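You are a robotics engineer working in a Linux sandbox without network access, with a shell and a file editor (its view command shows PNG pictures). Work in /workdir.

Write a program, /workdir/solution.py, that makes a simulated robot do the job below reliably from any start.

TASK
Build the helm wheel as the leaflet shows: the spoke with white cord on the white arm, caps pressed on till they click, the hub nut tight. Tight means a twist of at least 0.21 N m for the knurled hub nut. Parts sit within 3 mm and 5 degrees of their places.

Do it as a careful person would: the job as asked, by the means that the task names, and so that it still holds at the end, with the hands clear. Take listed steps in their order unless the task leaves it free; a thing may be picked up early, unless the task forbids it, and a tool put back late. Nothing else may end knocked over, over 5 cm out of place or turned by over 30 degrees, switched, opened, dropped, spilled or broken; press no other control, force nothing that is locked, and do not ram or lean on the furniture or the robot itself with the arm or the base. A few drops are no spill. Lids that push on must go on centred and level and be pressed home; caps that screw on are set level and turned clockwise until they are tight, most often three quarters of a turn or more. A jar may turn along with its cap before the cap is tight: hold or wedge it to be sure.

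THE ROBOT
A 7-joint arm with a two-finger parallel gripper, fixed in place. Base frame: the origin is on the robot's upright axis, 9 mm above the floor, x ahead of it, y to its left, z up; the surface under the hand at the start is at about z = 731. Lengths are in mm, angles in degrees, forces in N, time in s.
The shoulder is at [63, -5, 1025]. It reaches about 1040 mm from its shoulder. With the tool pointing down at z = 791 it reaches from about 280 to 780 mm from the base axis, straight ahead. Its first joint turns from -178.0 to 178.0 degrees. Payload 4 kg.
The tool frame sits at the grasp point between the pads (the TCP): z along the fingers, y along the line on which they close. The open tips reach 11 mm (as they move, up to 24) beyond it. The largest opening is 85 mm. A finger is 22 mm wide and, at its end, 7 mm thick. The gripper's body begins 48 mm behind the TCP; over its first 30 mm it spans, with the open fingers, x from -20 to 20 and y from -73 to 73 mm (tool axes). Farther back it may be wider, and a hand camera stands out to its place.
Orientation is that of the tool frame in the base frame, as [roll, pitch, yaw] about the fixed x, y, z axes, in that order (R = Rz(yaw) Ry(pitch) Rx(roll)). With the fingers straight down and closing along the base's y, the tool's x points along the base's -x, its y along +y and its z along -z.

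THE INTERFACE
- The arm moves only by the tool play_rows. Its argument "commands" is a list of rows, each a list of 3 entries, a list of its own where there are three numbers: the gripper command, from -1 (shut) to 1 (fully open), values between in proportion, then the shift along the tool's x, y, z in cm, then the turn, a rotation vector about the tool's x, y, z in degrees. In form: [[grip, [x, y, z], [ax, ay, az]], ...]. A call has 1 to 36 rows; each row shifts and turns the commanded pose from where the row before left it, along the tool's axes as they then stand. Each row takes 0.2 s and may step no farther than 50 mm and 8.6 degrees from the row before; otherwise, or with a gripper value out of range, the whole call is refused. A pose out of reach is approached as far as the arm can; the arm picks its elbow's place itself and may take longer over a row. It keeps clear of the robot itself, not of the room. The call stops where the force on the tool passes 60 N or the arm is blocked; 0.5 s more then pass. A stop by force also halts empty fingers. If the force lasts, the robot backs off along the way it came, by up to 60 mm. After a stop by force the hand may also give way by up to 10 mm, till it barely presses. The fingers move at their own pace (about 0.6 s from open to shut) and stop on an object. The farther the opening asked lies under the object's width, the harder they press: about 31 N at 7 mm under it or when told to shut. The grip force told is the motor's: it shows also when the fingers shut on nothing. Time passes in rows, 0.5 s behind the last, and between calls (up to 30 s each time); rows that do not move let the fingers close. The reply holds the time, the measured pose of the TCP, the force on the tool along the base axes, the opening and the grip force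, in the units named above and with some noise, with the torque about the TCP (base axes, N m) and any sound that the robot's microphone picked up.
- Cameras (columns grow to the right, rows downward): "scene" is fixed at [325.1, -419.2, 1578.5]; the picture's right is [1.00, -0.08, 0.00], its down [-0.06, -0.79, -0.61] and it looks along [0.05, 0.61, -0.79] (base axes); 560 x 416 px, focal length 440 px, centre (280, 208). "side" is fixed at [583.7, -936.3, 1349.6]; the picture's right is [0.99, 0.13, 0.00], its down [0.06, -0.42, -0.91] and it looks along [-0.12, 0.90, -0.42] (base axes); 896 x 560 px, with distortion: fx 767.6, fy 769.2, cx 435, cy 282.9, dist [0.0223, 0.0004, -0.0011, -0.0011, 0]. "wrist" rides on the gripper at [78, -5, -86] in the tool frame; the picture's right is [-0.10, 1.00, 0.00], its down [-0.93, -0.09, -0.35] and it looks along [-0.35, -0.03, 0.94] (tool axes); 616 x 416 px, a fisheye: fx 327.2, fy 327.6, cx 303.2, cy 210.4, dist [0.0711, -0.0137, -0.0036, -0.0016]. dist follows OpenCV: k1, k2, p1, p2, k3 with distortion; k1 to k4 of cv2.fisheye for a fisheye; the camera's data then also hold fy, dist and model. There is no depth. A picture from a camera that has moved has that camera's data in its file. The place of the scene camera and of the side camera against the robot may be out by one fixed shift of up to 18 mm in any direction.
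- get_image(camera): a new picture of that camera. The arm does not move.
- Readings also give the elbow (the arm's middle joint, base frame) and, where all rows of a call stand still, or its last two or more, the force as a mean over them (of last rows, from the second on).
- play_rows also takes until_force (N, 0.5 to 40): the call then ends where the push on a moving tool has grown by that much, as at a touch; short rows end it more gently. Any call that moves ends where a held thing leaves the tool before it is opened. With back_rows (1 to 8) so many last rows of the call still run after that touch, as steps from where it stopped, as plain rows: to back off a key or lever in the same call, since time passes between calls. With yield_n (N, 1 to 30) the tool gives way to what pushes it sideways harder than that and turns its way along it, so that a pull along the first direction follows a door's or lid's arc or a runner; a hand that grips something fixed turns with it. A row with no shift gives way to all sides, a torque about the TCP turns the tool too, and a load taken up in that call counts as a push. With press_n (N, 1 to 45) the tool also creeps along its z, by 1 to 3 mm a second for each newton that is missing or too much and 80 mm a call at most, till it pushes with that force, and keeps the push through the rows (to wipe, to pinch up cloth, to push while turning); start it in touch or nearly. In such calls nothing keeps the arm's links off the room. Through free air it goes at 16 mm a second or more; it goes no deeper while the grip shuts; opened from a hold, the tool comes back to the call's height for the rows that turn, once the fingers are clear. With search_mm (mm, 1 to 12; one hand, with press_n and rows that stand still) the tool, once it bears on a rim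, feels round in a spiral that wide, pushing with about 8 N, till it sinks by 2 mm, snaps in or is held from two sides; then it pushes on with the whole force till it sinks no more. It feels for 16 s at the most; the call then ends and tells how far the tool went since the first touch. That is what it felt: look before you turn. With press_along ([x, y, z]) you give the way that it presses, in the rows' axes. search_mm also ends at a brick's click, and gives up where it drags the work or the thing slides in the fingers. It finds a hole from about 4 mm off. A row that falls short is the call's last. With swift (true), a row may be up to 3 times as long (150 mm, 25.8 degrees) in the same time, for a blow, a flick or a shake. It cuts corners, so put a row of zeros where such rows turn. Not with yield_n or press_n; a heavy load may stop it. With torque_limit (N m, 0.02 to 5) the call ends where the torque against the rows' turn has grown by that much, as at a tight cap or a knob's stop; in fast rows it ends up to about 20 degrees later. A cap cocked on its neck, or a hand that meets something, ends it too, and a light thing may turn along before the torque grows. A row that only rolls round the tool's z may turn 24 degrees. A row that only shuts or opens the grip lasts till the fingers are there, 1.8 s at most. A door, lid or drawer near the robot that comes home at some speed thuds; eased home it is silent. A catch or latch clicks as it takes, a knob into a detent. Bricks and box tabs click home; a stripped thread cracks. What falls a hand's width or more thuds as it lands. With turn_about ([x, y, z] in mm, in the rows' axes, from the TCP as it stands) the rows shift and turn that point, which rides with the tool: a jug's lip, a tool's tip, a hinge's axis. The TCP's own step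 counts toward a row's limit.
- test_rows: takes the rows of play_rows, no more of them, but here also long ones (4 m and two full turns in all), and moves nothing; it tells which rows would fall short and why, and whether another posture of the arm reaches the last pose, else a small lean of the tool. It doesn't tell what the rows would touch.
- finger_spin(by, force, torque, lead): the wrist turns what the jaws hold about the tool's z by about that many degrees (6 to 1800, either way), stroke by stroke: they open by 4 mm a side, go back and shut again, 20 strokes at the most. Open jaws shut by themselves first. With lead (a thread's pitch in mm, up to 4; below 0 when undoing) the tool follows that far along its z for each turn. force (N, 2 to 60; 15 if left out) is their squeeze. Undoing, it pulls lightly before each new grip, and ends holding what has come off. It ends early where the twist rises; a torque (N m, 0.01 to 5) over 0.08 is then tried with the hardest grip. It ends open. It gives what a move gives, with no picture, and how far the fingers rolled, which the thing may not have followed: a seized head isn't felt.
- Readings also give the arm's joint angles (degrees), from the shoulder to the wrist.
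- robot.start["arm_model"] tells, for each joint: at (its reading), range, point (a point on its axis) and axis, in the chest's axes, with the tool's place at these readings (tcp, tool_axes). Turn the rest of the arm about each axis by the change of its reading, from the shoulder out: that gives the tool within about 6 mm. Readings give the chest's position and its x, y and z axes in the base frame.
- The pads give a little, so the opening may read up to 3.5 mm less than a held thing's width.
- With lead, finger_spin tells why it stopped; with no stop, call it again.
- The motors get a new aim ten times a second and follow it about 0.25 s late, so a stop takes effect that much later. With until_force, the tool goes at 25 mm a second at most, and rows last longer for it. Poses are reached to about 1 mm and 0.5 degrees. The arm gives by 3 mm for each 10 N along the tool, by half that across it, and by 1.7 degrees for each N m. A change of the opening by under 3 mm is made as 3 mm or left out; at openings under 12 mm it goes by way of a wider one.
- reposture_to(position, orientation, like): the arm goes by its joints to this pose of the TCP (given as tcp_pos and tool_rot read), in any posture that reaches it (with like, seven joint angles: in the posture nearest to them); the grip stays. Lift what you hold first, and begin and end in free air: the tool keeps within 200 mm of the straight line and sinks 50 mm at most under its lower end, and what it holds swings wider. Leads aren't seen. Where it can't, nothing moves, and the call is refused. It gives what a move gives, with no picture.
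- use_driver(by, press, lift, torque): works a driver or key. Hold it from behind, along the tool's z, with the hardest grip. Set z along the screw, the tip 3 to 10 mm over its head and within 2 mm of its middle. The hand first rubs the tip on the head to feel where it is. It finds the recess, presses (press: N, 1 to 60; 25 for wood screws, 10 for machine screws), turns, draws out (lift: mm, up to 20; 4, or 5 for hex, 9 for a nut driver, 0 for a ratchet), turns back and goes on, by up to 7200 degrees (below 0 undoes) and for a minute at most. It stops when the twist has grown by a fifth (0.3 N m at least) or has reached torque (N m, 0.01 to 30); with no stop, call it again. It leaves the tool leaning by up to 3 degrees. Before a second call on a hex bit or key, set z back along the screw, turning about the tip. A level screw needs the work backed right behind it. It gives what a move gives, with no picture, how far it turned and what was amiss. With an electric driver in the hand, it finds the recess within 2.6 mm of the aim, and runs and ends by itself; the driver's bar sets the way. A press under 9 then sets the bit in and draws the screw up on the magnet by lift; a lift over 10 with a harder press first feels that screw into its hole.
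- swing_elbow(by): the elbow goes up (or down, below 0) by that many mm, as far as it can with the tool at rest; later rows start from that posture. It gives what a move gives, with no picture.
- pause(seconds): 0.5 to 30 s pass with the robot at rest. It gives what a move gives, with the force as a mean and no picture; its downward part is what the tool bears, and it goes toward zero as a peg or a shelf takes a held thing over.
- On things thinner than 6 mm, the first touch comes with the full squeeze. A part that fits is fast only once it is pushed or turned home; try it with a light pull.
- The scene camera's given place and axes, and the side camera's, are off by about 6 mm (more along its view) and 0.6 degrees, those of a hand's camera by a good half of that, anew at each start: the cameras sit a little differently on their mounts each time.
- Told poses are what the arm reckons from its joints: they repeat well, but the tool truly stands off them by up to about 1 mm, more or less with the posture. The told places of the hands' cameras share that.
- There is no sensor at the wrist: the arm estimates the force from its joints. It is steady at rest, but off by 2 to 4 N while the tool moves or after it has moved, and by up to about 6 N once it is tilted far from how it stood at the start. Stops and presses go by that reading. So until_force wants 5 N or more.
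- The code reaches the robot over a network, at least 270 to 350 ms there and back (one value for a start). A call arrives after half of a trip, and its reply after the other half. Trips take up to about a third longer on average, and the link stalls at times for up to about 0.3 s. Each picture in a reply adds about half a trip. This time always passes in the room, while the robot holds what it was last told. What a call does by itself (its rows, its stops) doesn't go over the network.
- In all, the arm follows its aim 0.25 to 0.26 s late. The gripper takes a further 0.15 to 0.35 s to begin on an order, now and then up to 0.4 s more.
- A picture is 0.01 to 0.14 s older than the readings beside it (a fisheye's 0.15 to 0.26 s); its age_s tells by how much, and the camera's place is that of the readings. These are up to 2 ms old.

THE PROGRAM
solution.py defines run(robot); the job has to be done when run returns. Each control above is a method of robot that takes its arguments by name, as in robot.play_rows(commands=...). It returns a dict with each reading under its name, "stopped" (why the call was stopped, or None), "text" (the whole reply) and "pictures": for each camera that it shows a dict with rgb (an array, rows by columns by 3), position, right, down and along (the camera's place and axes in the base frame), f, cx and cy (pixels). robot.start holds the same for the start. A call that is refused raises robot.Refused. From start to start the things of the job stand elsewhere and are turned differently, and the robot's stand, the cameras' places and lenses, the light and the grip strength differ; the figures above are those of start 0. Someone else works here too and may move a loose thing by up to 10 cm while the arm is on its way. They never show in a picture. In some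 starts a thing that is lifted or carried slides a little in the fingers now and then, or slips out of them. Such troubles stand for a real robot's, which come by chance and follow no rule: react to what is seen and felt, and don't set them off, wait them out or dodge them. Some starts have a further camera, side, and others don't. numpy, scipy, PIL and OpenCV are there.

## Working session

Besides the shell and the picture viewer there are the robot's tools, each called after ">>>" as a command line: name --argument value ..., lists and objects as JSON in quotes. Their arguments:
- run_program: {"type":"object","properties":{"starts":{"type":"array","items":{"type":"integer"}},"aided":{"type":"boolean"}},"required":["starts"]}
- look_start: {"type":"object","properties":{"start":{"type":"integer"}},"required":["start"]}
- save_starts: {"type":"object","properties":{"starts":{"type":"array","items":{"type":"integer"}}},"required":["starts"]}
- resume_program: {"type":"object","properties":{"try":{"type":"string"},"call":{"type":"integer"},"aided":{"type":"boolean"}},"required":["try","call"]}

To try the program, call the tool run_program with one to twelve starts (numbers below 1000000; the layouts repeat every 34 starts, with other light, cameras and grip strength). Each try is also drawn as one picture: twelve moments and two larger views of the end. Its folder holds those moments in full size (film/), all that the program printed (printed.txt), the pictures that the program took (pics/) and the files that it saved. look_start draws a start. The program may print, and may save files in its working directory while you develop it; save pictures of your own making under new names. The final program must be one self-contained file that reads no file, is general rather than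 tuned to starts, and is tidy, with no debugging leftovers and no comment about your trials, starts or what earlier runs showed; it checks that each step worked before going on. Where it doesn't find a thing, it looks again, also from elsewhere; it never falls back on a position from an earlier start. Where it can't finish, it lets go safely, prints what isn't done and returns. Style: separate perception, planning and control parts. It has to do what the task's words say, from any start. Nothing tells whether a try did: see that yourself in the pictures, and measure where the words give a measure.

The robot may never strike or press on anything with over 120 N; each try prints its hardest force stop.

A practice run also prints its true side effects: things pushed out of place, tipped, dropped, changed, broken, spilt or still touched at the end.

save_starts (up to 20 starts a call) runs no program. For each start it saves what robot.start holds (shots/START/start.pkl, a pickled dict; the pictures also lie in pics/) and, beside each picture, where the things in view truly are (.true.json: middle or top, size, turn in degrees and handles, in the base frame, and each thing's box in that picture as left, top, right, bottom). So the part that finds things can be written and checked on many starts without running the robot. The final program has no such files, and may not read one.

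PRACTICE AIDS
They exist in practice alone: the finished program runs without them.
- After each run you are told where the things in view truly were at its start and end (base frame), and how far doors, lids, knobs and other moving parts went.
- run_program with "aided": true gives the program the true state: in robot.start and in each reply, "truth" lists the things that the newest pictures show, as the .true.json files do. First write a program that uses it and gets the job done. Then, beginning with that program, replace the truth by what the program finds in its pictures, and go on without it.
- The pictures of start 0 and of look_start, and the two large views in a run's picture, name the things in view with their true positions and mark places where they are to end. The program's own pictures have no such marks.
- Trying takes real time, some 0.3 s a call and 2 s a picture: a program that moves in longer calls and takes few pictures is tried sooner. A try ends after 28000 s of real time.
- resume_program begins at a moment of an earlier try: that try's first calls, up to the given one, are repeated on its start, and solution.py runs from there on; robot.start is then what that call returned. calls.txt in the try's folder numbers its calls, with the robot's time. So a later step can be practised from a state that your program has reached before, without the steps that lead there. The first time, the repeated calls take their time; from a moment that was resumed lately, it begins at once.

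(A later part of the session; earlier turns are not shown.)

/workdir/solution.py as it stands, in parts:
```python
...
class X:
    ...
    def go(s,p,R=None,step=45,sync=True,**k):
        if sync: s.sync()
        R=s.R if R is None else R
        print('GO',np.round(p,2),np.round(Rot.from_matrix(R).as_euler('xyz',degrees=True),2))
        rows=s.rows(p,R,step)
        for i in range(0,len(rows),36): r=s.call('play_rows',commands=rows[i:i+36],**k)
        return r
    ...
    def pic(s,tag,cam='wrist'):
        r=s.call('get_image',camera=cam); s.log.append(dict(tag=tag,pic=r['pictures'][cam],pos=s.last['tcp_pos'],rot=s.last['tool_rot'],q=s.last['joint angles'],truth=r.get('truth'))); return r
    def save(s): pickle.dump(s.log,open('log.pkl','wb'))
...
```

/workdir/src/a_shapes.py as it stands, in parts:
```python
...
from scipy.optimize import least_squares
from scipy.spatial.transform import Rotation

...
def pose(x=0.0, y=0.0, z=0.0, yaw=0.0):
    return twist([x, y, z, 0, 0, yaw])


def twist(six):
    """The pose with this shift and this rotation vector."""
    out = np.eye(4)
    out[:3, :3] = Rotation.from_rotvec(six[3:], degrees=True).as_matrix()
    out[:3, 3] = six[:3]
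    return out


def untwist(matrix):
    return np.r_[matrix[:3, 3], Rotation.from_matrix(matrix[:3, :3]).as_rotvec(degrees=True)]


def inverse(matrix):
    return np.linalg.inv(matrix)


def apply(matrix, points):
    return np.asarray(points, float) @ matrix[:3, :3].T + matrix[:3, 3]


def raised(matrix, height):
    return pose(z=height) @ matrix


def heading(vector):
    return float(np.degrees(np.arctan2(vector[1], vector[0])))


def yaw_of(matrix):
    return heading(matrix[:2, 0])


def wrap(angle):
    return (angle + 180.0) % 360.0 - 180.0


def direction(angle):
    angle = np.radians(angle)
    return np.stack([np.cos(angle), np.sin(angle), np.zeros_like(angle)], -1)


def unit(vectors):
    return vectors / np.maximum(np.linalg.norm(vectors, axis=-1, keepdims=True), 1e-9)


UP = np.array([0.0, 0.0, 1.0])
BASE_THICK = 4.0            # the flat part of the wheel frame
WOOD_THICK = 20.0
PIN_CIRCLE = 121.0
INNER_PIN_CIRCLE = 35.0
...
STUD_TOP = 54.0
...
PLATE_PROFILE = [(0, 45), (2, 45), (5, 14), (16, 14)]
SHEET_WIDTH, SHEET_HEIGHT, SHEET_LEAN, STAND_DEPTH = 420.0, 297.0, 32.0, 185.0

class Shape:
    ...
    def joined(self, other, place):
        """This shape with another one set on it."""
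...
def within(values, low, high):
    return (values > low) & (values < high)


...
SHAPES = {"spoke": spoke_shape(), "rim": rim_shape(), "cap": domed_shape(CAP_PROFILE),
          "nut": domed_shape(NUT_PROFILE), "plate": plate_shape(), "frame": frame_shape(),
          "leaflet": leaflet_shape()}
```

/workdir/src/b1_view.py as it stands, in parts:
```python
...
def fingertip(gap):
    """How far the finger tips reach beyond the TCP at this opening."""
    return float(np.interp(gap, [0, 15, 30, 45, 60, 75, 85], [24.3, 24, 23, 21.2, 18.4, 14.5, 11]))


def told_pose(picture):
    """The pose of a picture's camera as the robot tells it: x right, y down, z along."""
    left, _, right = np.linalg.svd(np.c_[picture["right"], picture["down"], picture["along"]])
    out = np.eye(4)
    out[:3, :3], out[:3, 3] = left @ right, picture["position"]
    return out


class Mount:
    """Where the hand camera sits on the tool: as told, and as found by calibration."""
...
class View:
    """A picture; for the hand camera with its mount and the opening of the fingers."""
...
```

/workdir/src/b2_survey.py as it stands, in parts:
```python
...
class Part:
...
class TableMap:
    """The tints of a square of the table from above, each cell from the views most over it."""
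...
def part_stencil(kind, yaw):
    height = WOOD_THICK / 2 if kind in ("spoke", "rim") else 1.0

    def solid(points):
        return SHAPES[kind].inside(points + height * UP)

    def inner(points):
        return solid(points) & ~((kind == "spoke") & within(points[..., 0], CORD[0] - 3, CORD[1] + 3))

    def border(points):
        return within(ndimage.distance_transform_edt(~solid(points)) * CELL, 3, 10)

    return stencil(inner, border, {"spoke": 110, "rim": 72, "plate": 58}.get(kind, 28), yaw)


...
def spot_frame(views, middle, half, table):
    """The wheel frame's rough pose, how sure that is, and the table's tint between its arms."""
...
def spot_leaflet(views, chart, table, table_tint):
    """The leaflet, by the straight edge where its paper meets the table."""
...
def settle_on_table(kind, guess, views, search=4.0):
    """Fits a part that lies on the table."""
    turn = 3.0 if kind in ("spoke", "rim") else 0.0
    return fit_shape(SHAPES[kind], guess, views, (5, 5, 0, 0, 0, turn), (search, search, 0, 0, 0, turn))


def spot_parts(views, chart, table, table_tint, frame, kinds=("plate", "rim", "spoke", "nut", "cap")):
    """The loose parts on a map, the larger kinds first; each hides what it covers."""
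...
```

View /workdir/tmp/a.png

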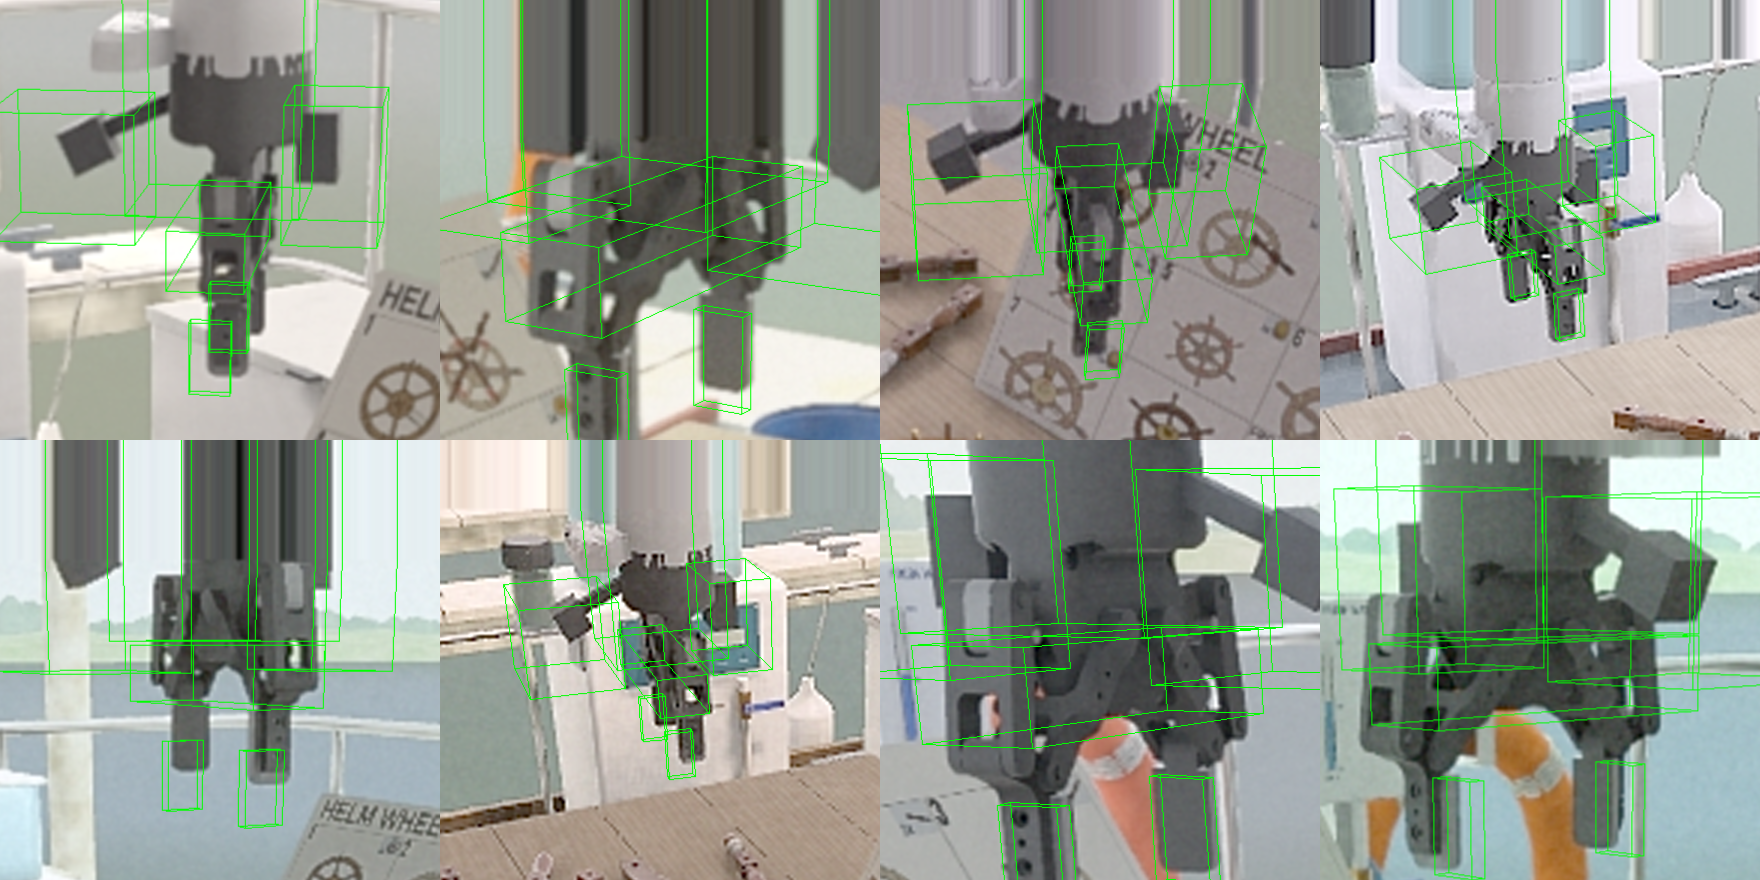

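```bash
cd /workdir && cat > src/b3_close.py <<'E'


def calibrate(mount, views, sightings, frame):
    """Sets the camera's true mount from the frame's poses in the camera; returns the frame's pose."""
    def misfit(guess):
        back, camera = inverse(frame @ pose(*guess[6:])), mount.told @ twist(guess[:6])
        errors = [untwist(back @ view.tool @ camera @ sighting) / [0.3, 0.3, 0.3, 0.1, 0.1, 0.1]
                  for view, sighting in zip(views, sightings)]
        return np.concatenate(errors + [guess[:6] / [3, 3, 4, 0.3, 0.3, 0.3]])

    found = least_squares(misfit, np.zeros(10), loss="soft_l1", f_scale=2).x
    mount.true = mount.told @ twist(found[:6])
    return frame @ pose(*found[6:])


def fit_held(kind, guess, view):
    """Fits a part between the fingers, where it can slide and turn along the pads."""
    if kind in WOODEN:
        return fit_shape(SHAPES[kind], guess, [view], (4, 0.4, 3, 0.3, 4, 0.6), (5, 0, 5, 0, 5, 0))
    if kind == "plate":
        return fit_shape(SHAPES[kind], guess, [view], (4, 0.4, 3, 0.5, 4, 0), (5, 0, 5, 0, 5, 0))
    return fit_shape(SHAPES[kind], guess, [view], (2, 0.3, 0.5, 0, 2, 0), (4, 0, 0, 0, 0, 0))
E
python3 - <<'E'
s=open('/workdir/src/a_shapes.py').read()
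s=s.replace('''SHEET_WIDTH, SHEET_HEIGHT''','''WOODEN = ("spoke", "rim")
SHEET_WIDTH, SHEET_HEIGHT''',1)
open('/workdir/src/a_shapes.py','w').write(s)
s=open('/workdir/src/b2_survey.py').read()
s=s.replace('kind in ("spoke", "rim")','kind in WOODEN')
open('/workdir/src/b2_survey.py','w').write(s)
E
cat > src/c_planning.py <<'E'


# ======================================================================================
# Planning
# ======================================================================================

@dataclass(eq=False)
class Slot:
    """A step of the leaflet: a kind of part and its seat in the axes of the frame."""
    name: str
    kind: str
    seat: np.ndarray
    entry: float        # the height at which the part meets its pin
    king: bool = False
    filled: bool = False

    def takes(self, part):
        return part.kind == self.kind and (part.cord > 0.4) == self.king


def leaflet_steps():
    deck = BASE_THICK + WOOD_THICK
    arms = [pose(yaw=60 * k) for k in range(6)]
    steps = [Slot(f"spoke {k}" if k else "king spoke", "spoke", arm @ pose(PIN_CIRCLE, 0, BASE_THICK),
                  OUTER_PIN_TOP, king=k == 0) for k, arm in enumerate(arms)]
    steps += [Slot(f"rim piece {k}", "rim", arm @ pose(yaw=30) @ pose(PIN_CIRCLE, 0, BASE_THICK, -90), 22.0)
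              for k, arm in enumerate(arms, 1)]
    steps += [Slot(f"cap {k}", "cap", arm @ pose(PIN_CIRCLE, 0, deck), OUTER_PIN_TOP)
              for k, arm in enumerate(arms, 1)]
    return steps + [Slot("hub plate", "plate", pose(z=deck), STUD_TOP),
                    Slot("hub nut", "nut", pose(z=deck + SHAPES["plate"].top), STUD_TOP)]


def hull_points(kind):
    """Points on a thing's outside, for keeping the hand clear of it."""
    points = [SHAPES[kind].edges[:, 0], SHAPES[kind].skin[:, 0]]
    if kind == "frame":
        arms = np.arange(0, 360, 60.0)
        points += [PIN_CIRCLE * direction(arms + turn) + top * UP
                   for turn, top in ((0, OUTER_PIN_TOP), (14, 22), (-14, 22))]
        points += [INNER_PIN_CIRCLE * direction(arms) + 22 * UP, 6 * direction(arms) + STUD_TOP * UP]
    if kind == "leaflet":
        low, high = points[0].min(0), points[0].max(0)
        points += [[(x, share * high[1], share * high[2]) for x in np.linspace(low[0], high[0], 22)
                    for share in np.linspace(0, 1, 16)]]
        points += [[(x, y, 0) for x in (low[0], high[0]) for y in np.arange(0, STAND_DEPTH, 10)]]
    points = np.concatenate(points)
    spacing = 12 if kind in ("frame", "leaflet") else 5
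    return points[np.unique(np.rint(points / spacing), axis=0, return_index=True)[1]]


HULLS = {kind: hull_points(kind) for kind in SHAPES}


def hand_boxes(gap):
    """The hand as boxes (low corner, high corner) in the tool's axes."""
    half, tip = gap / 2, fingertip(gap)
    finger = np.array([((-11, half, tip - 38), (11, half + 7.5, tip)),
                       ((-8, half, tip - 50), (8, half + 12, tip - 16)),
                       ((-20, 0, -90), (20, half + 34, tip - 38))])
    body = [((-47, -47, -360), (47, 47, -80)), ((35, -25, -125), (105, 20, -76)),
            ((-68, -30, -125), (-35, 30, -74)), ((30, -48, -185), (88, 48, -135))]
    return np.concatenate([finger, np.sort(finger * (1, -1, 1), axis=1), body])


def pointing_down(position, yaw, pitch=0.0, roll=0.0):
    """A tool pose: the camera lies toward `yaw`, and a pitch points the fingers that way too."""
    return (pose(*position, yaw) @ twist([0, 0, 0, 180, 0, 0]) @ twist([0, 0, 0, roll, 0, 0])
            @ twist([0, 0, 0, 0, pitch, 0]))


class Reach:
    """The arm's main lengths, and tool poses as polar coordinates round its first joint."""

    def __init__(self, start):
        model = start["arm_model"]
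        points = np.array(model["point"] + [model["tcp"]]) @ start["chest axes"] + start["chest position"]
        self.shoulder = np.r_[points[0, :2], points[1, 2]]
        self.upper, self.fore, self.hand = np.linalg.norm(np.diff(points[1::2], axis=0), axis=1)

    def azimuth(self, point):
        return heading(point[:2] - self.shoulder[:2])

    def radius(self, points):
        return np.linalg.norm(points[..., :2] - self.shoulder[:2], axis=-1)

    def at(self, radius, azimuth, height):
        return np.r_[self.shoulder[:2], height] + radius * direction(azimuth)

    def polar(self, tool):
        """Radius, azimuth, height, the lean about two level axes, and the wrist's turn."""
        azimuth = self.azimuth(tool[:3, 3])
        axes = (pose(yaw=-azimuth) @ tool)[:3, :3]
        lean = unit(np.cross(-UP, axes[:, 2])) * np.degrees(np.arccos(min(-axes[2, 2], 1)))
        turn = yaw_of(twist([0, 0, 0, *-lean])[:3, :3] @ axes)
        return np.r_[self.radius(tool[:3, 3]), azimuth, tool[2, 3], lean[:2], turn]

    def tool(self, polar):
        return (pose(*self.at(*polar[:3]), polar[1]) @ twist([0, 0, 0, *polar[3:5], 0])
                @ pointing_down((0, 0, 0), polar[5]))

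    def allows(self, tool, spare=0.0):
        """Whether the arm can take this pose with its elbow up, with `spare` mm of stretch left."""
        span = tool[:3, 3] - self.hand * tool[:3, 2] - self.shoulder
        length = np.linalg.norm(span)
        if not 245 + spare < length < self.upper + self.fore - 12 - spare:
            return False
        along = (self.upper ** 2 - self.fore ** 2 + length ** 2) / (2 * length)
        upward = unit(np.cross(np.cross(span, UP), span))
        elbow = along * unit(span) + np.sqrt(self.upper ** 2 - along ** 2) * upward
        return unit(span - elbow) @ tool[:3, 2] > np.cos(np.radians(113))


class Obstacles:
    """Points that the hand has to keep clear of."""

    def __init__(self, things):
        self.points = np.concatenate([np.zeros((0, 3))] + [apply(t.place, HULLS[t.kind]) for t in things])
        self.margin = np.concatenate([np.zeros(0)] + [
            np.full(len(HULLS[t.kind]), 6.0 if t.kind == "leaflet" else 0.0) for t in things])

    def clearance(self, tool, boxes):
        points = apply(inverse(tool), self.points)
        near = ((points > boxes.min((0, 1)) - 30) & (points < boxes.max((0, 1)) + 30)).all(1)
        outside = np.maximum(boxes[:, :1] - points[near], points[near] - boxes[:, 1:]).clip(0)
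        return float((np.linalg.norm(outside, axis=-1) - self.margin[near]).min(initial=20.0))


@dataclass
class Grasp:
    part: Part
    tool: np.ndarray
    width: float
    opening: float
    square: bool    # upright and in the middle, so that the part can go straight to its seat
    cost: float


GRIP_WIDTH = {"spoke": 20.0, "rim": 30.0, "cap": 15.5, "plate": 28.0, "nut": 30.0}
GRIP_HEIGHT = {"spoke": (4, 11), "rim": (4, 11), "cap": (2.5, 7), "plate": (7.5, 12), "nut": (3, 8)}
SIDE_GRIPS = {"spoke": [pose(x) for x in (-84, -51, 59)],
              "rim": [pose(y=-PIN_CIRCLE) @ pose(yaw=a) @ pose(y=PIN_CIRCLE) for a in (-15, 15)]}


def pinch(kind, spot, yaw, pitch=0.0, roll=0.0):
    """The tool pose that pinches a part at this spot with the tips just over what it lies on."""
    lowest, middle = GRIP_HEIGHT[kind]
    half, tip = GRIP_WIDTH[kind] / 2 + 12, fingertip(GRIP_WIDTH[kind])
    tool = spot @ pointing_down((0, 0, middle), yaw, pitch, roll) @ pose(np.clip(pitch / 4, -7, 7))
    corners = apply(tool, [(x, y, tip) for x in (-11, 11) for y in (-half, half)])
    return tool @ pose(z=(spot[2, 3] + lowest - corners[:, 2].min()) / tool[2, 2])


class Bench:
    """What is known of the table, and the plans that follow from it."""

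    def __init__(self, reach):
        self.reach, self.slots, self.loose = reach, leaflet_steps(), []
        self.frame = self.leaflet = self.tint = self.area = None
        self.shunned = []       # tool poses at which a grasp failed

    @property
    def table(self):
        return self.frame[2, 3]

    def seat(self, slot):
        return self.frame @ slot.seat

    def obstacles(self, but=None):
        things = [Part(kind, place) for kind, place in (("frame", self.frame), ("leaflet", self.leaflet))
                  if place is not None]
        things += [Part(slot.kind, self.seat(slot)) for slot in self.slots if slot.filled]
        return Obstacles(things + [part for part in self.loose if part is not but])

    def seating(self, slot, held):
        """The best tool pose that seats a part held like this, or None."""
        obstacles, boxes = self.obstacles(), hand_boxes(GRIP_WIDTH[slot.kind] + 8)
        options = []
        for yaw in [0] if slot.kind in WOODEN else range(0, 360, 15):
            tool = self.seat(slot) @ pose(yaw=yaw) @ inverse(held)
            turn, room = abs(self.reach.polar(tool)[5]), obstacles.clearance(tool, boxes)
            if turn < 172 and room > 0.3 and self.reach.allows(raised(tool, 60)) and self.reach.allows(tool):
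                inward = tool[:2, 0] @ (self.frame - tool)[:2, 3] / PIN_CIRCLE
                options.append((turn / 90 - inward, yaw))
        return pose(yaw=min(options)[1]) if options else None

    def grasps(self, part, slot=None):
        """The ways to take a part, best first; square ones only where they suit the slot."""
        wooden = part.kind in WOODEN
        obstacles, width, found = self.obstacles(but=part), GRIP_WIDTH[part.kind], []
        leans = [(pitch, roll) for pitch in range(-40, 41, 8) for roll in range(-24, 25, 8)
                 if wooden or roll == 0]
        for pitch, roll in sorted(leans, key=lambda lean: abs(lean[0]) + 2 * abs(lean[1])):
            if found and min(grasp.cost for grasp in found) < abs(pitch) + 2 * abs(roll):
                break
            for k, spot in enumerate([pose()] + SIDE_GRIPS.get(part.kind, [])):
                for yaw in range(0, 360, 180 if wooden else 15):
                    tool = pinch(part.kind, part.place @ spot, yaw, pitch, roll)
                    turn = abs(self.reach.polar(tool)[5])
                    if turn > 170 or not (self.reach.allows(tool, 6) and self.reach.allows(raised(tool, 60), 3)):
                        continue
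                    room = obstacles.clearance(tool, hand_boxes(width + 6))
                    if room < 1.5:
                        continue
                    square = (slot is not None and (k, pitch, roll) == (0, 0, 0) and
                              (not wooden or self.seating(slot, inverse(tool) @ part.place) is not None))
                    failures = sum(np.linalg.norm(untwist(inverse(bad) @ tool)) < 20 for bad in self.shunned)
                    cost = (abs(pitch) + 2 * abs(roll) + 10 * (k > 0) + turn / 40 + 20 / room
                            + 40 * (not square) + 30 * failures)
                    found.append(Grasp(part, tool, width, width + min(6 + room, 16), square, cost))
        return sorted(found, key=lambda grasp: grasp.cost)

    def in_the_way(self, slot):
        """The loose parts that lie where this slot's part or the fingers have to go."""
        needed = apply(self.seat(slot), HULLS[slot.kind])[:, :2]
        if slot.kind == "rim":
            needed = np.r_[needed, apply(self.seat(slot), [(x, 28, 0) for x in (-11, 0, 11)])[:, :2]]
        return [part for part in self.loose
                if cdist(needed, apply(part.place, HULLS[part.kind])[:, :2]).min() < 5]

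    def resting_place(self, part, held, slot):
        """A free place on the table to set a held part down, where it can be taken squarely."""
        taken = [self.obstacles(but=part).points] + [apply(self.seat(s), HULLS[s.kind]) for s in self.slots]
        taken = cKDTree(np.concatenate(taken)[:, :2])
        x, y = np.meshgrid(*(np.arange(low, high, 12) for low, high in
                             zip(self.area.min_bound, self.area.max_bound)))
        spots = np.c_[x.ravel(), y.ravel()]
        spots = spots[within(self.reach.radius(spots), 290, 680)
                      & (np.linalg.norm(spots - self.frame[:2, 3], axis=1) > 150)]
        options = []
        for yaw in range(0, 360, 30):
            body = spots[:, None] + apply(pose(yaw=yaw), HULLS[part.kind][::5])[:, :2]
            room = taken.query(body, distance_upper_bound=40)[0].min(1).clip(1, 40)
            cost = (np.linalg.norm(spots - part.place[:2, 3], axis=1) + 8000 / room
                    + abs(wrap(yaw - yaw_of(part.place))))
            good = (room > 10) & (self.area.find_simplex(body) >= 0).all(1)
            options += [(c, *spot, yaw) for c, spot in zip(cost[good], spots[good])]
        obstacles, boxes = self.obstacles(but=part), hand_boxes(GRIP_WIDTH[part.kind] + 14)
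        for _, x, y, yaw in sorted(options):
            place = pose(x, y, self.table, yaw)
            regrips = [pinch(part.kind, place, turn) for turn in (0, 180)]
            if slot is not None and part.kind in WOODEN:
                regrips = [t for t in regrips if self.seating(slot, inverse(t) @ place) is not None]
            fine = [self.reach.allows(tool, 10) and abs(self.reach.polar(tool)[5]) < 160
                    and obstacles.clearance(tool, boxes) > 4 for tool in [place @ inverse(held)] + regrips]
            if fine[0] and any(fine[1:]):
                return place
        return None

    def route(self, start, goal, boxes):
        """Legs of tool poses that lead round the arm's base and clear of everything, or None."""
        obstacles, chance = self.obstacles(), np.random.default_rng(0)
        ends = np.array([self.reach.polar(start), self.reach.polar(goal)])
        end_room = [obstacles.clearance(end, boxes) - 0.5 for end in (start, goal)]

        def free(tool):
            gone = [np.linalg.norm((tool - end)[:2, 3]) for end in (start, goal)]
            needed = min(12, *(room + 0.2 * way for room, way in zip(end_room, gone)))
            return min(gone) < 1 or (self.reach.allows(tool, -4) and obstacles.clearance(tool, boxes) >= needed)

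        for attempt in range(600):
            corners = ends[[0, 0, 1, 1]]
            corners[1:3, 2] = np.maximum(ends[:, 2], ends[:, 2].min() + 15 * (attempt % 6))
            if attempt >= 6:
                vias = corners[1] + np.sort(chance.random((2, 1)), 0) * (corners[2] - corners[1])
                vias += chance.uniform([-250, -15, 0, 0, 0, -60], [30, 15, 250, 0, 0, 60], (2, 6)) * min(0.3 + attempt / 150, 1)
                vias[:, 5] = vias[:, 5].clip(-170, 170)
                corners = np.insert(corners, 2, vias, axis=0)
            legs = [self.leg(a, b) for a, b in zip(corners, corners[1:]) if abs(a - b).max() > 1e-6]
            if all(free(tool) for leg in legs for tool in leg):
                return legs
        return None

    def leg(self, start, goal):
        change = abs(goal - start)
        length = np.linalg.norm([change[0], np.radians(change[1]) * max(start[0], goal[0]), change[2]])
        count = int(max(length / 20, (change[1] + change[3:].sum()) / 5)) + 1
        return [self.reach.tool(polar) for polar in np.linspace(start, goal, count + 1)[1:]]
E
sed -i 's/^from scipy.spatial.transform import Rotation/from scipy.spatial import Delaunay, cKDTree\nfrom scipy.spatial.distance import cdist\nfrom scipy.spatial.transform import Rotation/' src/a_shapes.py
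cat > src/d_control.py <<'E'


# ======================================================================================
# Control
# ======================================================================================

class Setback(Exception):
    """A step went wrong in a way that another attempt may mend."""


class Arm:
    """Moves the tool to poses in the base frame and takes pictures with the hand camera."""

    def __init__(self, robot):
        self.robot, self.reading = robot, robot.start
        self.aim, self.opening = self.tool, self.gap
        self.mount = None

    @property
    def tool(self):
        out = pose(*self.reading["tcp_pos"])
        out[:3, :3] = Rotation.from_euler("xyz", self.reading["tool_rot"], degrees=True).as_matrix()
        return out

    @property
    def gap(self):
        return self.reading["finger_gap"]

    def call(self, name, **arguments):
        try:
            self.reading = getattr(self.robot, name)(**arguments)
        except self.robot.Refused as refusal:
            raise Setback(f"{name} was refused: {refusal}") from None
        return self.reading

    def play(self, poses, **options):
        """Goes through the poses, one a row; returns why it was stopped, or None."""
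        grip = float(np.clip(self.opening / 42.5 - 1, -1, 1))
        for first in range(0, len(poses), 36):
            rows = []
            for goal in poses[first:first + 36]:
                step, self.aim = untwist(inverse(self.aim) @ goal), goal
                rows.append([grip, (step[:3] / 10).tolist(), step[3:].tolist()])
            stopped = self.call("play_rows", commands=rows, **options)["stopped"]
            if stopped or "press_n" in options:
                self.aim = self.tool
                return stopped
        return None

    def line(self, goal, step):
        whole = untwist(inverse(self.aim) @ goal)
        count = int(max(np.linalg.norm(whole[:3]) / step, np.linalg.norm(whole[3:]) / 6)) + 1
        return [self.aim @ twist(whole * k / count) for k in range(1, count + 1)]

    def follow(self, poses):
        """A move through free air."""
        stopped = self.play(poses)
        miss = untwist(inverse(self.aim) @ self.tool)
        if stopped or np.linalg.norm(miss[:3]) > 8 or np.linalg.norm(miss[3:]) > 3:
            self.rest()
            self.aim = self.tool
            raise Setback(stopped or "the arm fell short")

    def move(self, goal, step=15.0):
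        self.follow(self.line(goal, step))

    def feel_to(self, goal, force=8.0, step=5.0):
        """Moves gently toward a pose; tells whether it touched something on the way."""
        return self.play(self.line(goal, step), until_force=force) is not None

    def press(self, force, rows=4, **options):
        self.play([self.aim] * rows, press_n=force, **options)

    def grip(self, opening):
        self.opening = opening
        self.play([self.aim])

    def rest(self):
        self.call("pause", seconds=0.5)

    def look(self):
        self.rest()
        picture = self.robot.get_image(camera="wrist")["pictures"]["wrist"]
        if self.mount is None:
            self.mount = Mount(inverse(self.tool) @ told_pose(picture))
        return View(picture, self.mount, self.gap)
E
cat > src/e_task.py <<'E'


# ======================================================================================
# The job
# ======================================================================================

NOMINAL_TABLE = 735.0
SURVEY_HEIGHT = 320.0


class Builder:
    def __init__(self, robot):
        self.robot, self.arm, self.reach = robot, Arm(robot), Reach(robot.start)
        self.bench = Bench(self.reach)
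        self.load = None        # the part in the fingers, with its pose in the tool's axes

    # ---- getting about ---------------------------------------------------------------

    def travel(self, goal):
        boxes = hand_boxes(max(self.arm.gap, self.arm.opening))
        if self.load:
            body = apply(self.load.place, HULLS[self.load.kind])
            boxes = np.r_[boxes, [[body.min(0), body.max(0)]]]
        legs = self.bench.route(self.arm.aim, goal, boxes)
        if legs is None:
            raise Setback("no free way leads there")
        self.arm.follow([tool for leg in legs for tool in leg + leg[-1:]])

    def overview(self, radius, azimuth, table):
        """A picture from high over the table."""
        pitch = np.interp(radius, [400, 640], [15, 22])
        self.arm.opening = 85
        self.travel(pointing_down(self.reach.at(radius, azimuth, table + SURVEY_HEIGHT), azimuth, pitch))
        return self.arm.look()

    def overview_of(self, point, table):
        radius = np.clip(self.reach.radius(point) - 50, 350, 640)
        return self.overview(radius, self.reach.azimuth(point), table)

    # ---- finding things --------------------------------------------------------------

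    def find_frame(self):
        start = self.robot.start
        hints = [spot_frame([View(picture)], start["tcp_pos"], 700, NOMINAL_TABLE)[:2]
                 for picture in start["pictures"].values()]
        spots = [place[:3, 3] for place, _ in sorted(hints, key=lambda hint: -hint[1])]
        spots += [self.reach.at(radius, azimuth, 0) for radius in (420, 640)
                  for azimuth in (0, 30, -30, 60, -60, 90, -90)]
        self.arm.move(raised(self.arm.aim, max(NOMINAL_TABLE + SURVEY_HEIGHT - self.arm.aim[2, 3], 0)))
        for spot in spots:
            for _ in range(2):
                view = self.overview_of(spot, NOMINAL_TABLE)
                guess, score, _ = spot_frame([view], spot, 350, NOMINAL_TABLE)
                fit = fit_shape(SHAPES["frame"], guess, [view], (15, 15, 30, 0, 0, 4), (6, 6, 25, 0, 0, 0))
                if fit.quality > 0.55 and fit.count > 400:
                    return fit.place
                if score < 0.4:
                    break
                spot = guess[:3, 3]
        raise Setback("the wheel frame was not found")

    def calibrate_on(self, frame):
        """Looks at the frame from all round, which tells its pose and the camera's true mount."""
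        azimuth, views, sightings = self.reach.azimuth(frame[:3, 3]), [], []
        for ahead, aside, height, turn, pitch, roll in (
                (0, 0, 170, 0, 0, 0), (0, -40, 110, 90, 0, 0), (20, 0, 110, 150, 0, 0),
                (30, 0, 120, 0, 22, 0), (-40, 30, 130, 0, 0, 20), (-40, -30, 130, 0, 0, -20),
                (0, 30, 110, -100, 0, 0)):
            position = apply(pose(*frame[:3, 3], azimuth), (ahead, aside, height))
            self.travel(pointing_down(position, azimuth + turn, pitch, roll))
            view, leeway = self.arm.look(), (9, 9, 9, 2, 2, 3)
            fit = fit_shape(SHAPES["frame"], frame, [view], leeway, (9, 9, 6, 0, 0, 0))
            fit = fit_shape(SHAPES["frame"], fit.place, [view], leeway)
            if fit.quality > 0.6:
                views.append(view)
                sightings.append(inverse(view.camera) @ fit.place)
                frame = calibrate(self.arm.mount, views, sightings, frame)
        if len(views) < 4:
            raise Setback("the wheel frame could not be measured")
        white, _, self.bench.tint = spot_frame(views, frame[:3, 3], 150, frame[2, 3])
        self.bench.frame = frame @ pose(yaw=60 * round((yaw_of(white) - yaw_of(frame)) / 60))

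    def survey(self):
        """Looks over the whole table for the leaflet and the loose parts."""
        bench, middle = self.bench, self.bench.frame[:3, 3]
        azimuth = self.reach.azimuth(middle)
        self.overview_of(middle, bench.table)
        stations = ([(400, turn) for turn in range(-70, 71, 28)] + [(640, turn) for turn in range(66, -67, -22)])
        views = [self.overview(radius, azimuth + turn, bench.table) for radius, turn in stations]
        if bench.leaflet is None:
            chart = TableMap(views, middle, 560, bench.table + 3)
            bench.leaflet = spot_leaflet(views, chart, bench.table, bench.tint).place
        chart = TableMap(views, middle, 780, bench.table + 11, bench.leaflet)
        bench.loose = spot_parts(views, chart, bench.table, bench.tint, bench.frame)
        if bench.area is None:
            bench.area = Delaunay(Obstacles([p for p in bench.loose if p.score > 0.65] + [Part("frame", bench.frame)]).points[:, :2])

    def wheel_shape(self):
        shape = SHAPES["frame"]
        for slot in self.bench.slots:
            if slot.filled:
                shape = shape.joined(SHAPES[slot.kind], slot.seat)
        return shape

    def fit_wheel(self, view, screens=()):
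        return fit_shape(self.wheel_shape(), self.bench.frame, [view], (3, 3, 2, 0.3, 0.3, 2),
                         (2.5, 2.5, 0, 0, 0, 1.2), screens)

    # ---- handling --------------------------------------------------------------------

    def pick(self, grasp):
        arm, bench, part = self.arm, self.bench, grasp.part
        held = inverse(grasp.tool) @ part.place
        arm.opening = grasp.opening
        self.travel(grasp.tool @ pose(z=-45))
        view = arm.look()
        fit = settle_on_table(part.kind, part.place, [view])
        if fit.quality < 0.5:
            raise Setback(f"the {part.kind} is no longer there")
        part.place = fit.place
        tool = part.place @ inverse(held)
        arm.move(tool @ pose(z=-30))
        if arm.feel_to(tool):
            raise Setback("the fingers met something")
        arm.grip(0)
        if abs(arm.gap + 1.5 - grasp.width) > 4:
            raise Setback(f"the fingers missed the {part.kind}")
        held = inverse(arm.tool) @ part.place
        if part.kind not in WOODEN:
            held = held @ pose(yaw=yaw_of(arm.tool) - yaw_of(part.place))
        bench.loose.remove(part)
        self.load = Part(part.kind, held, part.score, part.cord)
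        arm.move(raised(arm.aim, 35))

    def let_go(self):
        self.arm.grip(GRIP_WIDTH[self.load.kind] + 8)
        self.load = None
        self.arm.move(self.arm.aim @ pose(z=-45))

    def set_down(self, part, slot):
        place = self.bench.resting_place(part, self.load.place, slot)
        if place is None:
            raise Setback("no room on the table")
        tool = place @ inverse(self.load.place)
        self.travel(raised(tool, 35))
        self.arm.move(raised(tool, 12))
        self.arm.feel_to(tool)
        self.let_go()
        part.place = place
        self.bench.loose.append(part)

    def seat(self, slot):
        arm, bench, load = self.arm, self.bench, self.load
        turn = bench.seating(slot, load.place)
        rise = slot.entry - slot.seat[2, 3] + 10
        self.travel(raised(bench.seat(slot) @ turn @ inverse(load.place), rise))
        for _ in range(2):
            view = arm.look()
            held = fit_held(load.kind, view.tool @ load.place, view)
            wheel = self.fit_wheel(view, [(SHAPES[load.kind], held.place)])
            load.place = inverse(view.tool) @ held.place
            goal = wheel.place @ slot.seat @ turn @ inverse(load.place)
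            goal = goal @ inverse(view.tool) @ arm.aim
            arm.move(raised(goal, rise - 5))
        arm.feel_to(raised(goal, -3), step=3)
        arm.rest()
        arm.look()
        if slot.kind == "cap":
            for force in (10, 20, 30, 45):
                arm.press(force)
            arm.look()
        if slot.kind == "nut":
            arm.call("finger_spin", by=1800, force=15, torque=0.3, lead=1.75)
            arm.look()
            arm.call("finger_spin", by=1800, force=15, torque=0.3, lead=1.75)
            arm.aim = arm.tool
        self.let_go()
        slot.filled = True
        self.fit_wheel(arm.look())

    def fill(self, slot):
        bench = self.bench
        for _ in range(6):
            try:
                blockers = bench.in_the_way(slot)
                if blockers:
                    grasps = [grasp for part in blockers for grasp in bench.grasps(part)]
                else:
                    grasps = [g for part in bench.loose if slot.takes(part) for g in bench.grasps(part, slot)]
                if not grasps:
                    raise Setback("nothing to grasp")
                grasp = min(grasps, key=lambda g: g.cost)
                self.pick(grasp)
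                if grasp.square:
                    return self.seat(slot)
                self.set_down(grasp.part, slot if slot.takes(grasp.part) else None)
            except Setback as setback:
                print(f"{slot.name}: {setback}")
                self.arm.look()
                self.load = None
                self.arm.grip(50)
                self.arm.move(raised(self.arm.aim, 50))
                self.survey()

    def build(self):
        self.calibrate_on(self.find_frame())
        self.survey()
        for slot in self.bench.slots:
            self.fill(slot)


def run(robot):
    Builder(robot).build()
E
cat > dev/shim.py <<'E'


# ---- development shim ----
import time as _time, pickle as _pickle, traceback as _tb, builtins as _bi
np.set_printoptions(precision=2, suppress=True, linewidth=200)
_out = open('out.txt', 'w'); _rec = []; _N = dict(call=0, pic=0); _t0 = _time.time()
def _log(*a): _out.write(' '.join(map(str, a)) + '\n'); _out.flush()
def print(*a): _log('PRINT', *a); _bi.print(*[str(x)[:110] for x in a])
class _Spy:
    def __init__(s, r): s._r = r; s.start = r.start; s.Refused = r.Refused
    def __getattr__(s, name):
        def f(**k):
            r = getattr(s._r, name)(**k); _N['call'] += 1
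            if name == 'get_image':
                _N['pic'] += 1; _log('#%d' % _N['call'], 'PIC', _N['pic'])
                if r.get('truth'): _rec.append(dict(tag='truth', pic=_N['pic'], truth=r['truth']))
                return r
            o = {a: b for a, b in k.items() if a not in ('commands', 'seconds')}
            if 'commands' in k: c = k['commands']; o['n'] = len(c); o['g'] = round((c[0][0] + 1) * 42.5); o['d'] = np.round(10 * np.sum([x[1] for x in c], 0), 1).tolist()
            t = ' ; '.join(l for l in r['text'].split('\n') if not l.startswith(('chest', 'joints allow', 'elbow')))
            for a, b in (('time_s: ', 't'), ('tcp_pos: ', ''), ('tool_rot: ', ''), ('ft_force: ', 'F'), ('moment: ', 'M'), ('finger_gap: ', 'gap'), ('grasp_force: ', 'gf'), ('joint angles: ', 'q'), (', ', ' '), (' ; ', ' ')): t = t.replace(a, b)
            _log('#%d' % _N['call'], name, ' '.join('%s=%s' % x for x in o.items()).replace(', ', ' '), '|', t, '| STOP ' + str(r['stopped']) if r.get('stopped') else '')
            return r
        return f
_vi = View.__init__
def _view_init(s, *a, **k): _vi(s, *a, **k); s.n = _N['pic']
View.__init__ = _view_init
_fs = fit_shape
def fit_shape(shape, guess, views, leeway, search=None, screens=()):
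    t = _time.time(); f = _fs(shape, guess, views, leeway, search, screens)
    nm = lambda x: next((k for k, v in SHAPES.items() if v is x), 'wheel')
    if len(views) == 1: _log('   fit', nm(shape), 'pic', views[0].n, 'q %.2f n %d' % (f.quality, f.count), untwist(inverse(guess) @ f.place), '%.1fs' % (_time.time() - t))
    if views: _rec.append(dict(tag='fit', shape=nm(shape), guess=guess, place=f.place, q=f.quality, pics=[v.n for v in views], gaps=[v.gap for v in views], told=views[0].mount.told, true=views[0].mount.true, leeway=leeway, search=search, screens=[(nm(a), b) for a, b in screens], filled=[s.filled for s in _B[0].bench.slots]))
    return f
def _desc(x):
    if isinstance(x, Slot): return x.name
    if isinstance(x, Grasp): return 'grasp(%s sq=%d cost=%.0f open=%.0f polar=%s)' % (_desc(x.part), x.square, x.cost, x.opening, _B[0].reach.polar(x.tool).round())
    if isinstance(x, Part): return '%s%s@%.0f,%.0f/%.0f s%.2f' % (x.kind, '*' * (x.cord > .4), *x.place[:2, 3], yaw_of(x.place), x.score)
    if isinstance(x, np.ndarray) and x.shape == (4, 4): return str(untwist(x))
    return str(x)[:60] if isinstance(x, (int, float, str, bool, np.ndarray, np.generic)) or x is None else type(x).__name__
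def _wrap(name):
    g = getattr(Builder, name)
    def f(s, *a, **k):
        _log('==', name, *map(_desc, a), '(%.0fs)' % (_time.time() - _t0))
        try: r = g(s, *a, **k)
        except Setback as e: _log('== SETBACK in', name, e); raise
        if name in ('survey', 'look_around'): _log('   loose', len(s.bench.loose), *map(_desc, s.bench.loose))
        if name == 'calibrate_on': _log('   mount', untwist(inverse(s.arm.mount.told) @ s.arm.mount.true), 'frame', _desc(s.bench.frame))
        if name in ('survey', 'look_around', 'fill'):
            _rec.append(dict(tag='bench', call=_N['call'], pic=_N['pic'], frame=s.bench.frame, leaflet=s.bench.leaflet, tint=s.bench.tint, loose=[dict(vars(p)) for p in s.bench.loose], filled=[x.filled for x in s.bench.slots], told=s.arm.mount.told, true=s.arm.mount.true))
            _pickle.dump(_rec, open('rec.pkl', 'wb'))
        return r
    setattr(Builder, name, f)
for _n in list(vars(Builder)):
    if callable(vars(Builder)[_n]) and not _n.startswith('_') and _n not in ('travel', 'overview', 'overview_of', 'wheel_shape', 'fit_wheel'): _wrap(_n)
_B = []; _bi0 = Builder.__init__
def _binit(s, r): _B.append(s); _bi0(s, r)
Builder.__init__ = _binit
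_run = run
def run(robot):
    try: _run(_Spy(robot))
    except Exception: _log(_tb.format_exc()); _bi.print(_tb.format_exc()[-600:])
    _pickle.dump(_rec, open('rec.pkl', 'wb')); _log('END %.0fs' % (_time.time() - _t0), _N)
E
cat > build.sh <<'E'
#!/bin/bash
# ./build.sh -> final ; ./build.sh dev [extra.py] -> with logging shim
cd /workdir
if [ "$1" = dev ]; then cat src/*.py $2 dev/shim.py > solution.py; else cat src/*.py > solution.py; fi
python3 -c "import ast;ast.parse(open('/workdir/solution.py').read())" && wc -l solution.py
E
chmod +x build.sh; ./build.sh dev; cd tmp && python3 -c "
exec(open('../solution.py').read())
print({k:len(v) for k,v in HULLS.items()})
import pickle
st=pickle.load(open('../shots/0/start.pkl','rb')); R=Reach(st); print(R.shoulder,R.upper,R.fore,R.hand)
T=pointing_down((500,300,800),70,20,10); print(R.polar(T),abs(R.tool(R.polar(T))-T).max(),R.allows(T))
print(pointing_down((0,0,0),0,20)[:3,2]); print(pinch('cap',pose(),0,32)); print(apply(inverse(pinch('cap',pose(),0,32)),(0,0,7)))
"
```

```text
1341 solution.py
{'spoke': 421, 'rim': 137, 'cap': 45, 'nut': 127, 'plate': 102, 'frame': 245, 'leaflet': 444}
[  59.9    -0.02 1024.9 ] 420.8042128822894 314.3939652838903 309.500064620359
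[532.64  34.28 800.    19.52 -10.72  33.95] 5.684341886080802e-14 True
[ 0.34 -0.   -0.94]
[[ 0.85  0.    0.53 -5.28]
 [ 0.   -1.   -0.    0.  ]
 [ 0.53  0.   -0.85 28.65]
 [ 0.    0.    0.    1.  ]]
[-7.    0.   21.16]
```

>>> run_program --starts '[0,9,22]' --aided true

```text
start 0: the program ran to its end; ended at 415 s after 201 calls; force stops 0; side effects: none; picture: runs/007_start0/film.png
truly, at the start (base frame, mm): wheel frame middle [349.0, 392.0, 758.0], turned -40.0 degrees; king spoke middle [351.0, 667.0, 741.0], turned -134.0 degrees; spoke middle [51.0, 482.0, 741.0], turned -66.0 degrees; spoke middle [427.0, 89.0, 741.0], turned -62.0 degrees; spoke middle [141.0, 550.0, 741.0], turned -42.0 degrees; spoke middle [145.0, 665.0, 741.0], turned -68.0 degrees; spoke middle [330.0, 782.0, 741.0], turned -174.0 degrees; rim piece middle [295.0, 157.0, 741.0], turned -40.0 degrees; rim piece middle [119.0, 470.0, 741.0], turned -66.0 degrees; rim piece middle [569.0, -8.0, 741.0], turned 143.0 degrees; rim piece middle [504.0, -52.0, 741.0], turned 130.0 degrees; rim piece middle [600.0, 190.0, 741.0], turned -67.0 degrees; rim piece middle [658.0, 223.0, 741.0], turned -67.0 degrees; hub plate middle [740.0, 94.0, 739.0], turned 52.0 degrees; pin cap middle [490.0, -115.0, 738.0], turned -130.0 degrees; pin cap middle [562.0, -174.0, 738.0], turned 177.0 degrees
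truly, at the end (base frame, mm): wheel frame middle [349.0, 391.0, 758.0], turned -40.0 degrees; king spoke middle [433.0, 319.0, 745.0], turned -41.0 degrees; spoke middle [370.0, 500.0, 745.0], turned 79.0 degrees; spoke middle [427.0, 89.0, 741.0], turned -62.0 degrees; spoke middle [123.0, 526.0, 741.0], turned -58.0 degrees; spoke middle [454.0, 428.0, 745.0], turned 19.0 degrees; spoke middle [330.0, 782.0, 741.0], turned -174.0 degrees; rim piece middle [295.0, 157.0, 741.0], turned -40.0 degrees; rim piece middle [135.0, 393.0, 741.0], turned -66.0 degrees; rim piece middle [569.0, -8.0, 741.0], turned 143.0 degrees; rim piece middle [504.0, -52.0, 741.0], turned 130.0 degrees; rim piece middle [600.0, 190.0, 741.0], turned -67.0 degrees; rim piece middle [658.0, 223.0, 741.0], turned -67.0 degrees; hub plate middle [740.0, 94.0, 739.0], turned 52.0 degrees; pin cap middle [490.0, -115.0, 738.0], turned -130.0 degrees; pin cap middle [562.0, -174.0, 738.0], turned 177.0 degrees
spoke 3: stopped in row 3: the held thing left the tool; the commanded pose is now the measured one
^^^^^^^^^^^^^^^^^^^^^^^^^^^^^^^^
  File "solution.py", line 1098, in overview
    self.travel(pointing_down(self.reach.at(radius, azimuth, table + SURVEY_HEIGHT), azimuth, pitch))
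    ~~~~~~~~~~~^^^^^^^^^^^^^^^^^^^^^^^^^^^^^^^^^^^^^^^^^^^^^^^^^^^^^^^^^^^^^^^^^^^^^^^^^^^^^^^^^^^^^^
  File "solution.py", line 1092, in travel
    self.arm.follow([tool for leg in legs for tool in leg + leg[-1:]])
    ~~~~~~~~~~~~~~~^^^^^^^^^^^^^^^^^^^^^^^^^^^^^^^^^^^^^^^^^^^^^^^^^^^
  File "solution.py", line 1041, in follow
    raise Setback(stopped or "the arm fell short")
<run_path>.Setback: the arm fell short

start 9: the program ran to its end; ended at 133 s after 64 calls; force stops 0; side effects: none; picture: runs/007_start9/film.png
truly, at the start (base frame, mm): wheel frame middle [386.0, 69.0, 759.0], turned 178.0 degrees; king spoke middle [729.0, 349.0, 742.0], turned -50.0 degrees; spoke middle [708.0, -364.0, 742.0], turned -100.0 degrees; spoke middle [375.0, 347.0, 742.0], turned -95.0 degrees; spoke middle [449.0, 400.0, 742.0], turned 89.0 degrees; spoke middle [334.0, 353.0, 742.0], turned 86.0 degrees; spoke middle [633.0, 155.0, 742.0], turned 81.0 degrees; rim piece middle [330.0, -531.0, 742.0], turned -156.0 degrees; rim piece middle [358.0, -292.0, 742.0], turned -88.0 degrees; rim piece middle [479.0, -342.0, 742.0], turned 174.0 degrees; rim piece middle [317.0, -189.0, 742.0], turned 10.0 degrees; rim piece middle [518.0, -229.0, 742.0], turned 90.0 degrees; rim piece middle [515.0, 326.0, 742.0], turned 101.0 degrees; hub plate middle [514.0, -547.0, 740.0], turned 174.0 degrees; pin cap middle [298.0, -296.0, 739.0], turned -172.0 degrees; pin cap middle [545.0, -298.0, 739.0], turned -91.0 degrees
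truly, at the end (base frame, mm): wheel frame middle [386.0, 69.0, 759.0], turned 178.0 degrees; king spoke middle [729.0, 349.0, 742.0], turned -50.0 degrees; spoke middle [708.0, -364.0, 742.0], turned -100.0 degrees; spoke middle [375.0, 347.0, 742.0], turned -95.0 degrees; spoke middle [449.0, 400.0, 742.0], turned 89.0 degrees; spoke middle [334.0, 353.0, 742.0], turned 86.0 degrees; spoke middle [633.0, 155.0, 742.0], turned 81.0 degrees; rim piece middle [330.0, -531.0, 742.0], turned -156.0 degrees; rim piece middle [358.0, -292.0, 742.0], turned -88.0 degrees; rim piece middle [479.0, -342.0, 742.0], turned 174.0 degrees; rim piece middle [317.0, -189.0, 742.0], turned 10.0 degrees; rim piece middle [518.0, -229.0, 742.0], turned 90.0 degrees; rim piece middle [515.0, 326.0, 742.0], turned 101.0 degrees; hub plate middle [514.0, -547.0, 740.0], turned 174.0 degrees; pin cap middle [298.0, -296.0, 739.0], turned -172.0 degrees; pin cap middle [545.0, -298.0, 739.0], turned -91.0 degrees
^^^^^^^^^^^^^^^^^^^^^^^^^^^^^^^^
  File "solution.py", line 1098, in overview
    self.travel(pointing_down(self.reach.at(radius, azimuth, table + SURVEY_HEIGHT), azimuth, pitch))
    ~~~~~~~~~~~^^^^^^^^^^^^^^^^^^^^^^^^^^^^^^^^^^^^^^^^^^^^^^^^^^^^^^^^^^^^^^^^^^^^^^^^^^^^^^^^^^^^^^
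  File "solution.py", line 1092, in travel
    self.arm.follow([tool for leg in legs for tool in leg + leg[-1:]])
    ~~~~~~~~~~~~~~~^^^^^^^^^^^^^^^^^^^^^^^^^^^^^^^^^^^^^^^^^^^^^^^^^^^
  File "solution.py", line 1041, in follow
    raise Setback(stopped or "the arm fell short")
<run_path>.Setback: the arm fell short

start 22: the program ran to its end; ended at 125 s after 61 calls; force stops 0; side effects: none; picture: runs/007_start22/film.png
truly, at the start (base frame, mm): wheel frame middle [524.0, 66.0, 770.0], turned -98.0 degrees; king spoke middle [638.0, 432.0, 753.0], turned 89.0 degrees; spoke middle [305.0, 446.0, 753.0], turned -86.0 degrees; spoke middle [397.0, -240.0, 753.0], turned -84.0 degrees; spoke middle [392.0, 460.0, 753.0], turned 75.0 degrees; spoke middle [524.0, -445.0, 753.0], turned -53.0 degrees; spoke middle [483.0, 389.0, 753.0], turned -67.0 degrees; rim piece middle [450.0, 231.0, 753.0], turned -171.0 degrees; rim piece middle [445.0, -204.0, 753.0], turned -82.0 degrees; rim piece middle [505.0, -253.0, 753.0], turned -93.0 degrees; rim piece middle [646.0, -217.0, 753.0], turned 92.0 degrees; rim piece middle [518.0, 433.0, 753.0], turned 106.0 degrees; rim piece middle [746.0, -168.0, 753.0], turned 151.0 degrees; hub plate middle [811.0, -325.0, 751.0], turned -140.0 degrees; pin cap middle [470.0, -463.0, 750.0], turned 80.0 degrees; pin cap middle [684.0, -340.0, 750.0], turned -20.0 degrees
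truly, at the end (base frame, mm): wheel frame middle [524.0, 66.0, 770.0], turned -98.0 degrees; king spoke middle [638.0, 432.0, 753.0], turned 89.0 degrees; spoke middle [305.0, 446.0, 753.0], turned -86.0 degrees; spoke middle [397.0, -240.0, 753.0], turned -84.0 degrees; spoke middle [392.0, 460.0, 753.0], turned 75.0 degrees; spoke middle [524.0, -445.0, 753.0], turned -53.0 degrees; spoke middle [483.0, 389.0, 753.0], turned -67.0 degrees; rim piece middle [450.0, 231.0, 753.0], turned -171.0 degrees; rim piece middle [445.0, -204.0, 753.0], turned -82.0 degrees; rim piece middle [505.0, -253.0, 753.0], turned -93.0 degrees; rim piece middle [646.0, -217.0, 753.0], turned 92.0 degrees; rim piece middle [518.0, 433.0, 753.0], turned 106.0 degrees; rim piece middle [746.0, -168.0, 753.0], turned 151.0 degrees; hub plate middle [811.0, -325.0, 751.0], turned -140.0 degrees; pin cap middle [470.0, -463.0, 750.0], turned 80.0 degrees; pin cap middle [684.0, -340.0, 750.0], turned -20.0 degrees
^^^^^^^^^^^^^^^^^^^^^^^^^^^^^^^^
  File "solution.py", line 1098, in overview
    self.travel(pointing_down(self.reach.at(radius, azimuth, table + SURVEY_HEIGHT), azimuth, pitch))
    ~~~~~~~~~~~^^^^^^^^^^^^^^^^^^^^^^^^^^^^^^^^^^^^^^^^^^^^^^^^^^^^^^^^^^^^^^^^^^^^^^^^^^^^^^^^^^^^^^
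  File "solution.py", line 1092, in travel
    self.arm.follow([tool for leg in legs for tool in leg + leg[-1:]])
    ~~~~~~~~~~~~~~~^^^^^^^^^^^^^^^^^^^^^^^^^^^^^^^^^^^^^^^^^^^^^^^^^^^
  File "solution.py", line 1041, in follow
    raise Setback(stopped or "the arm fell short")
<run_path>.Setback: the arm fell short
```

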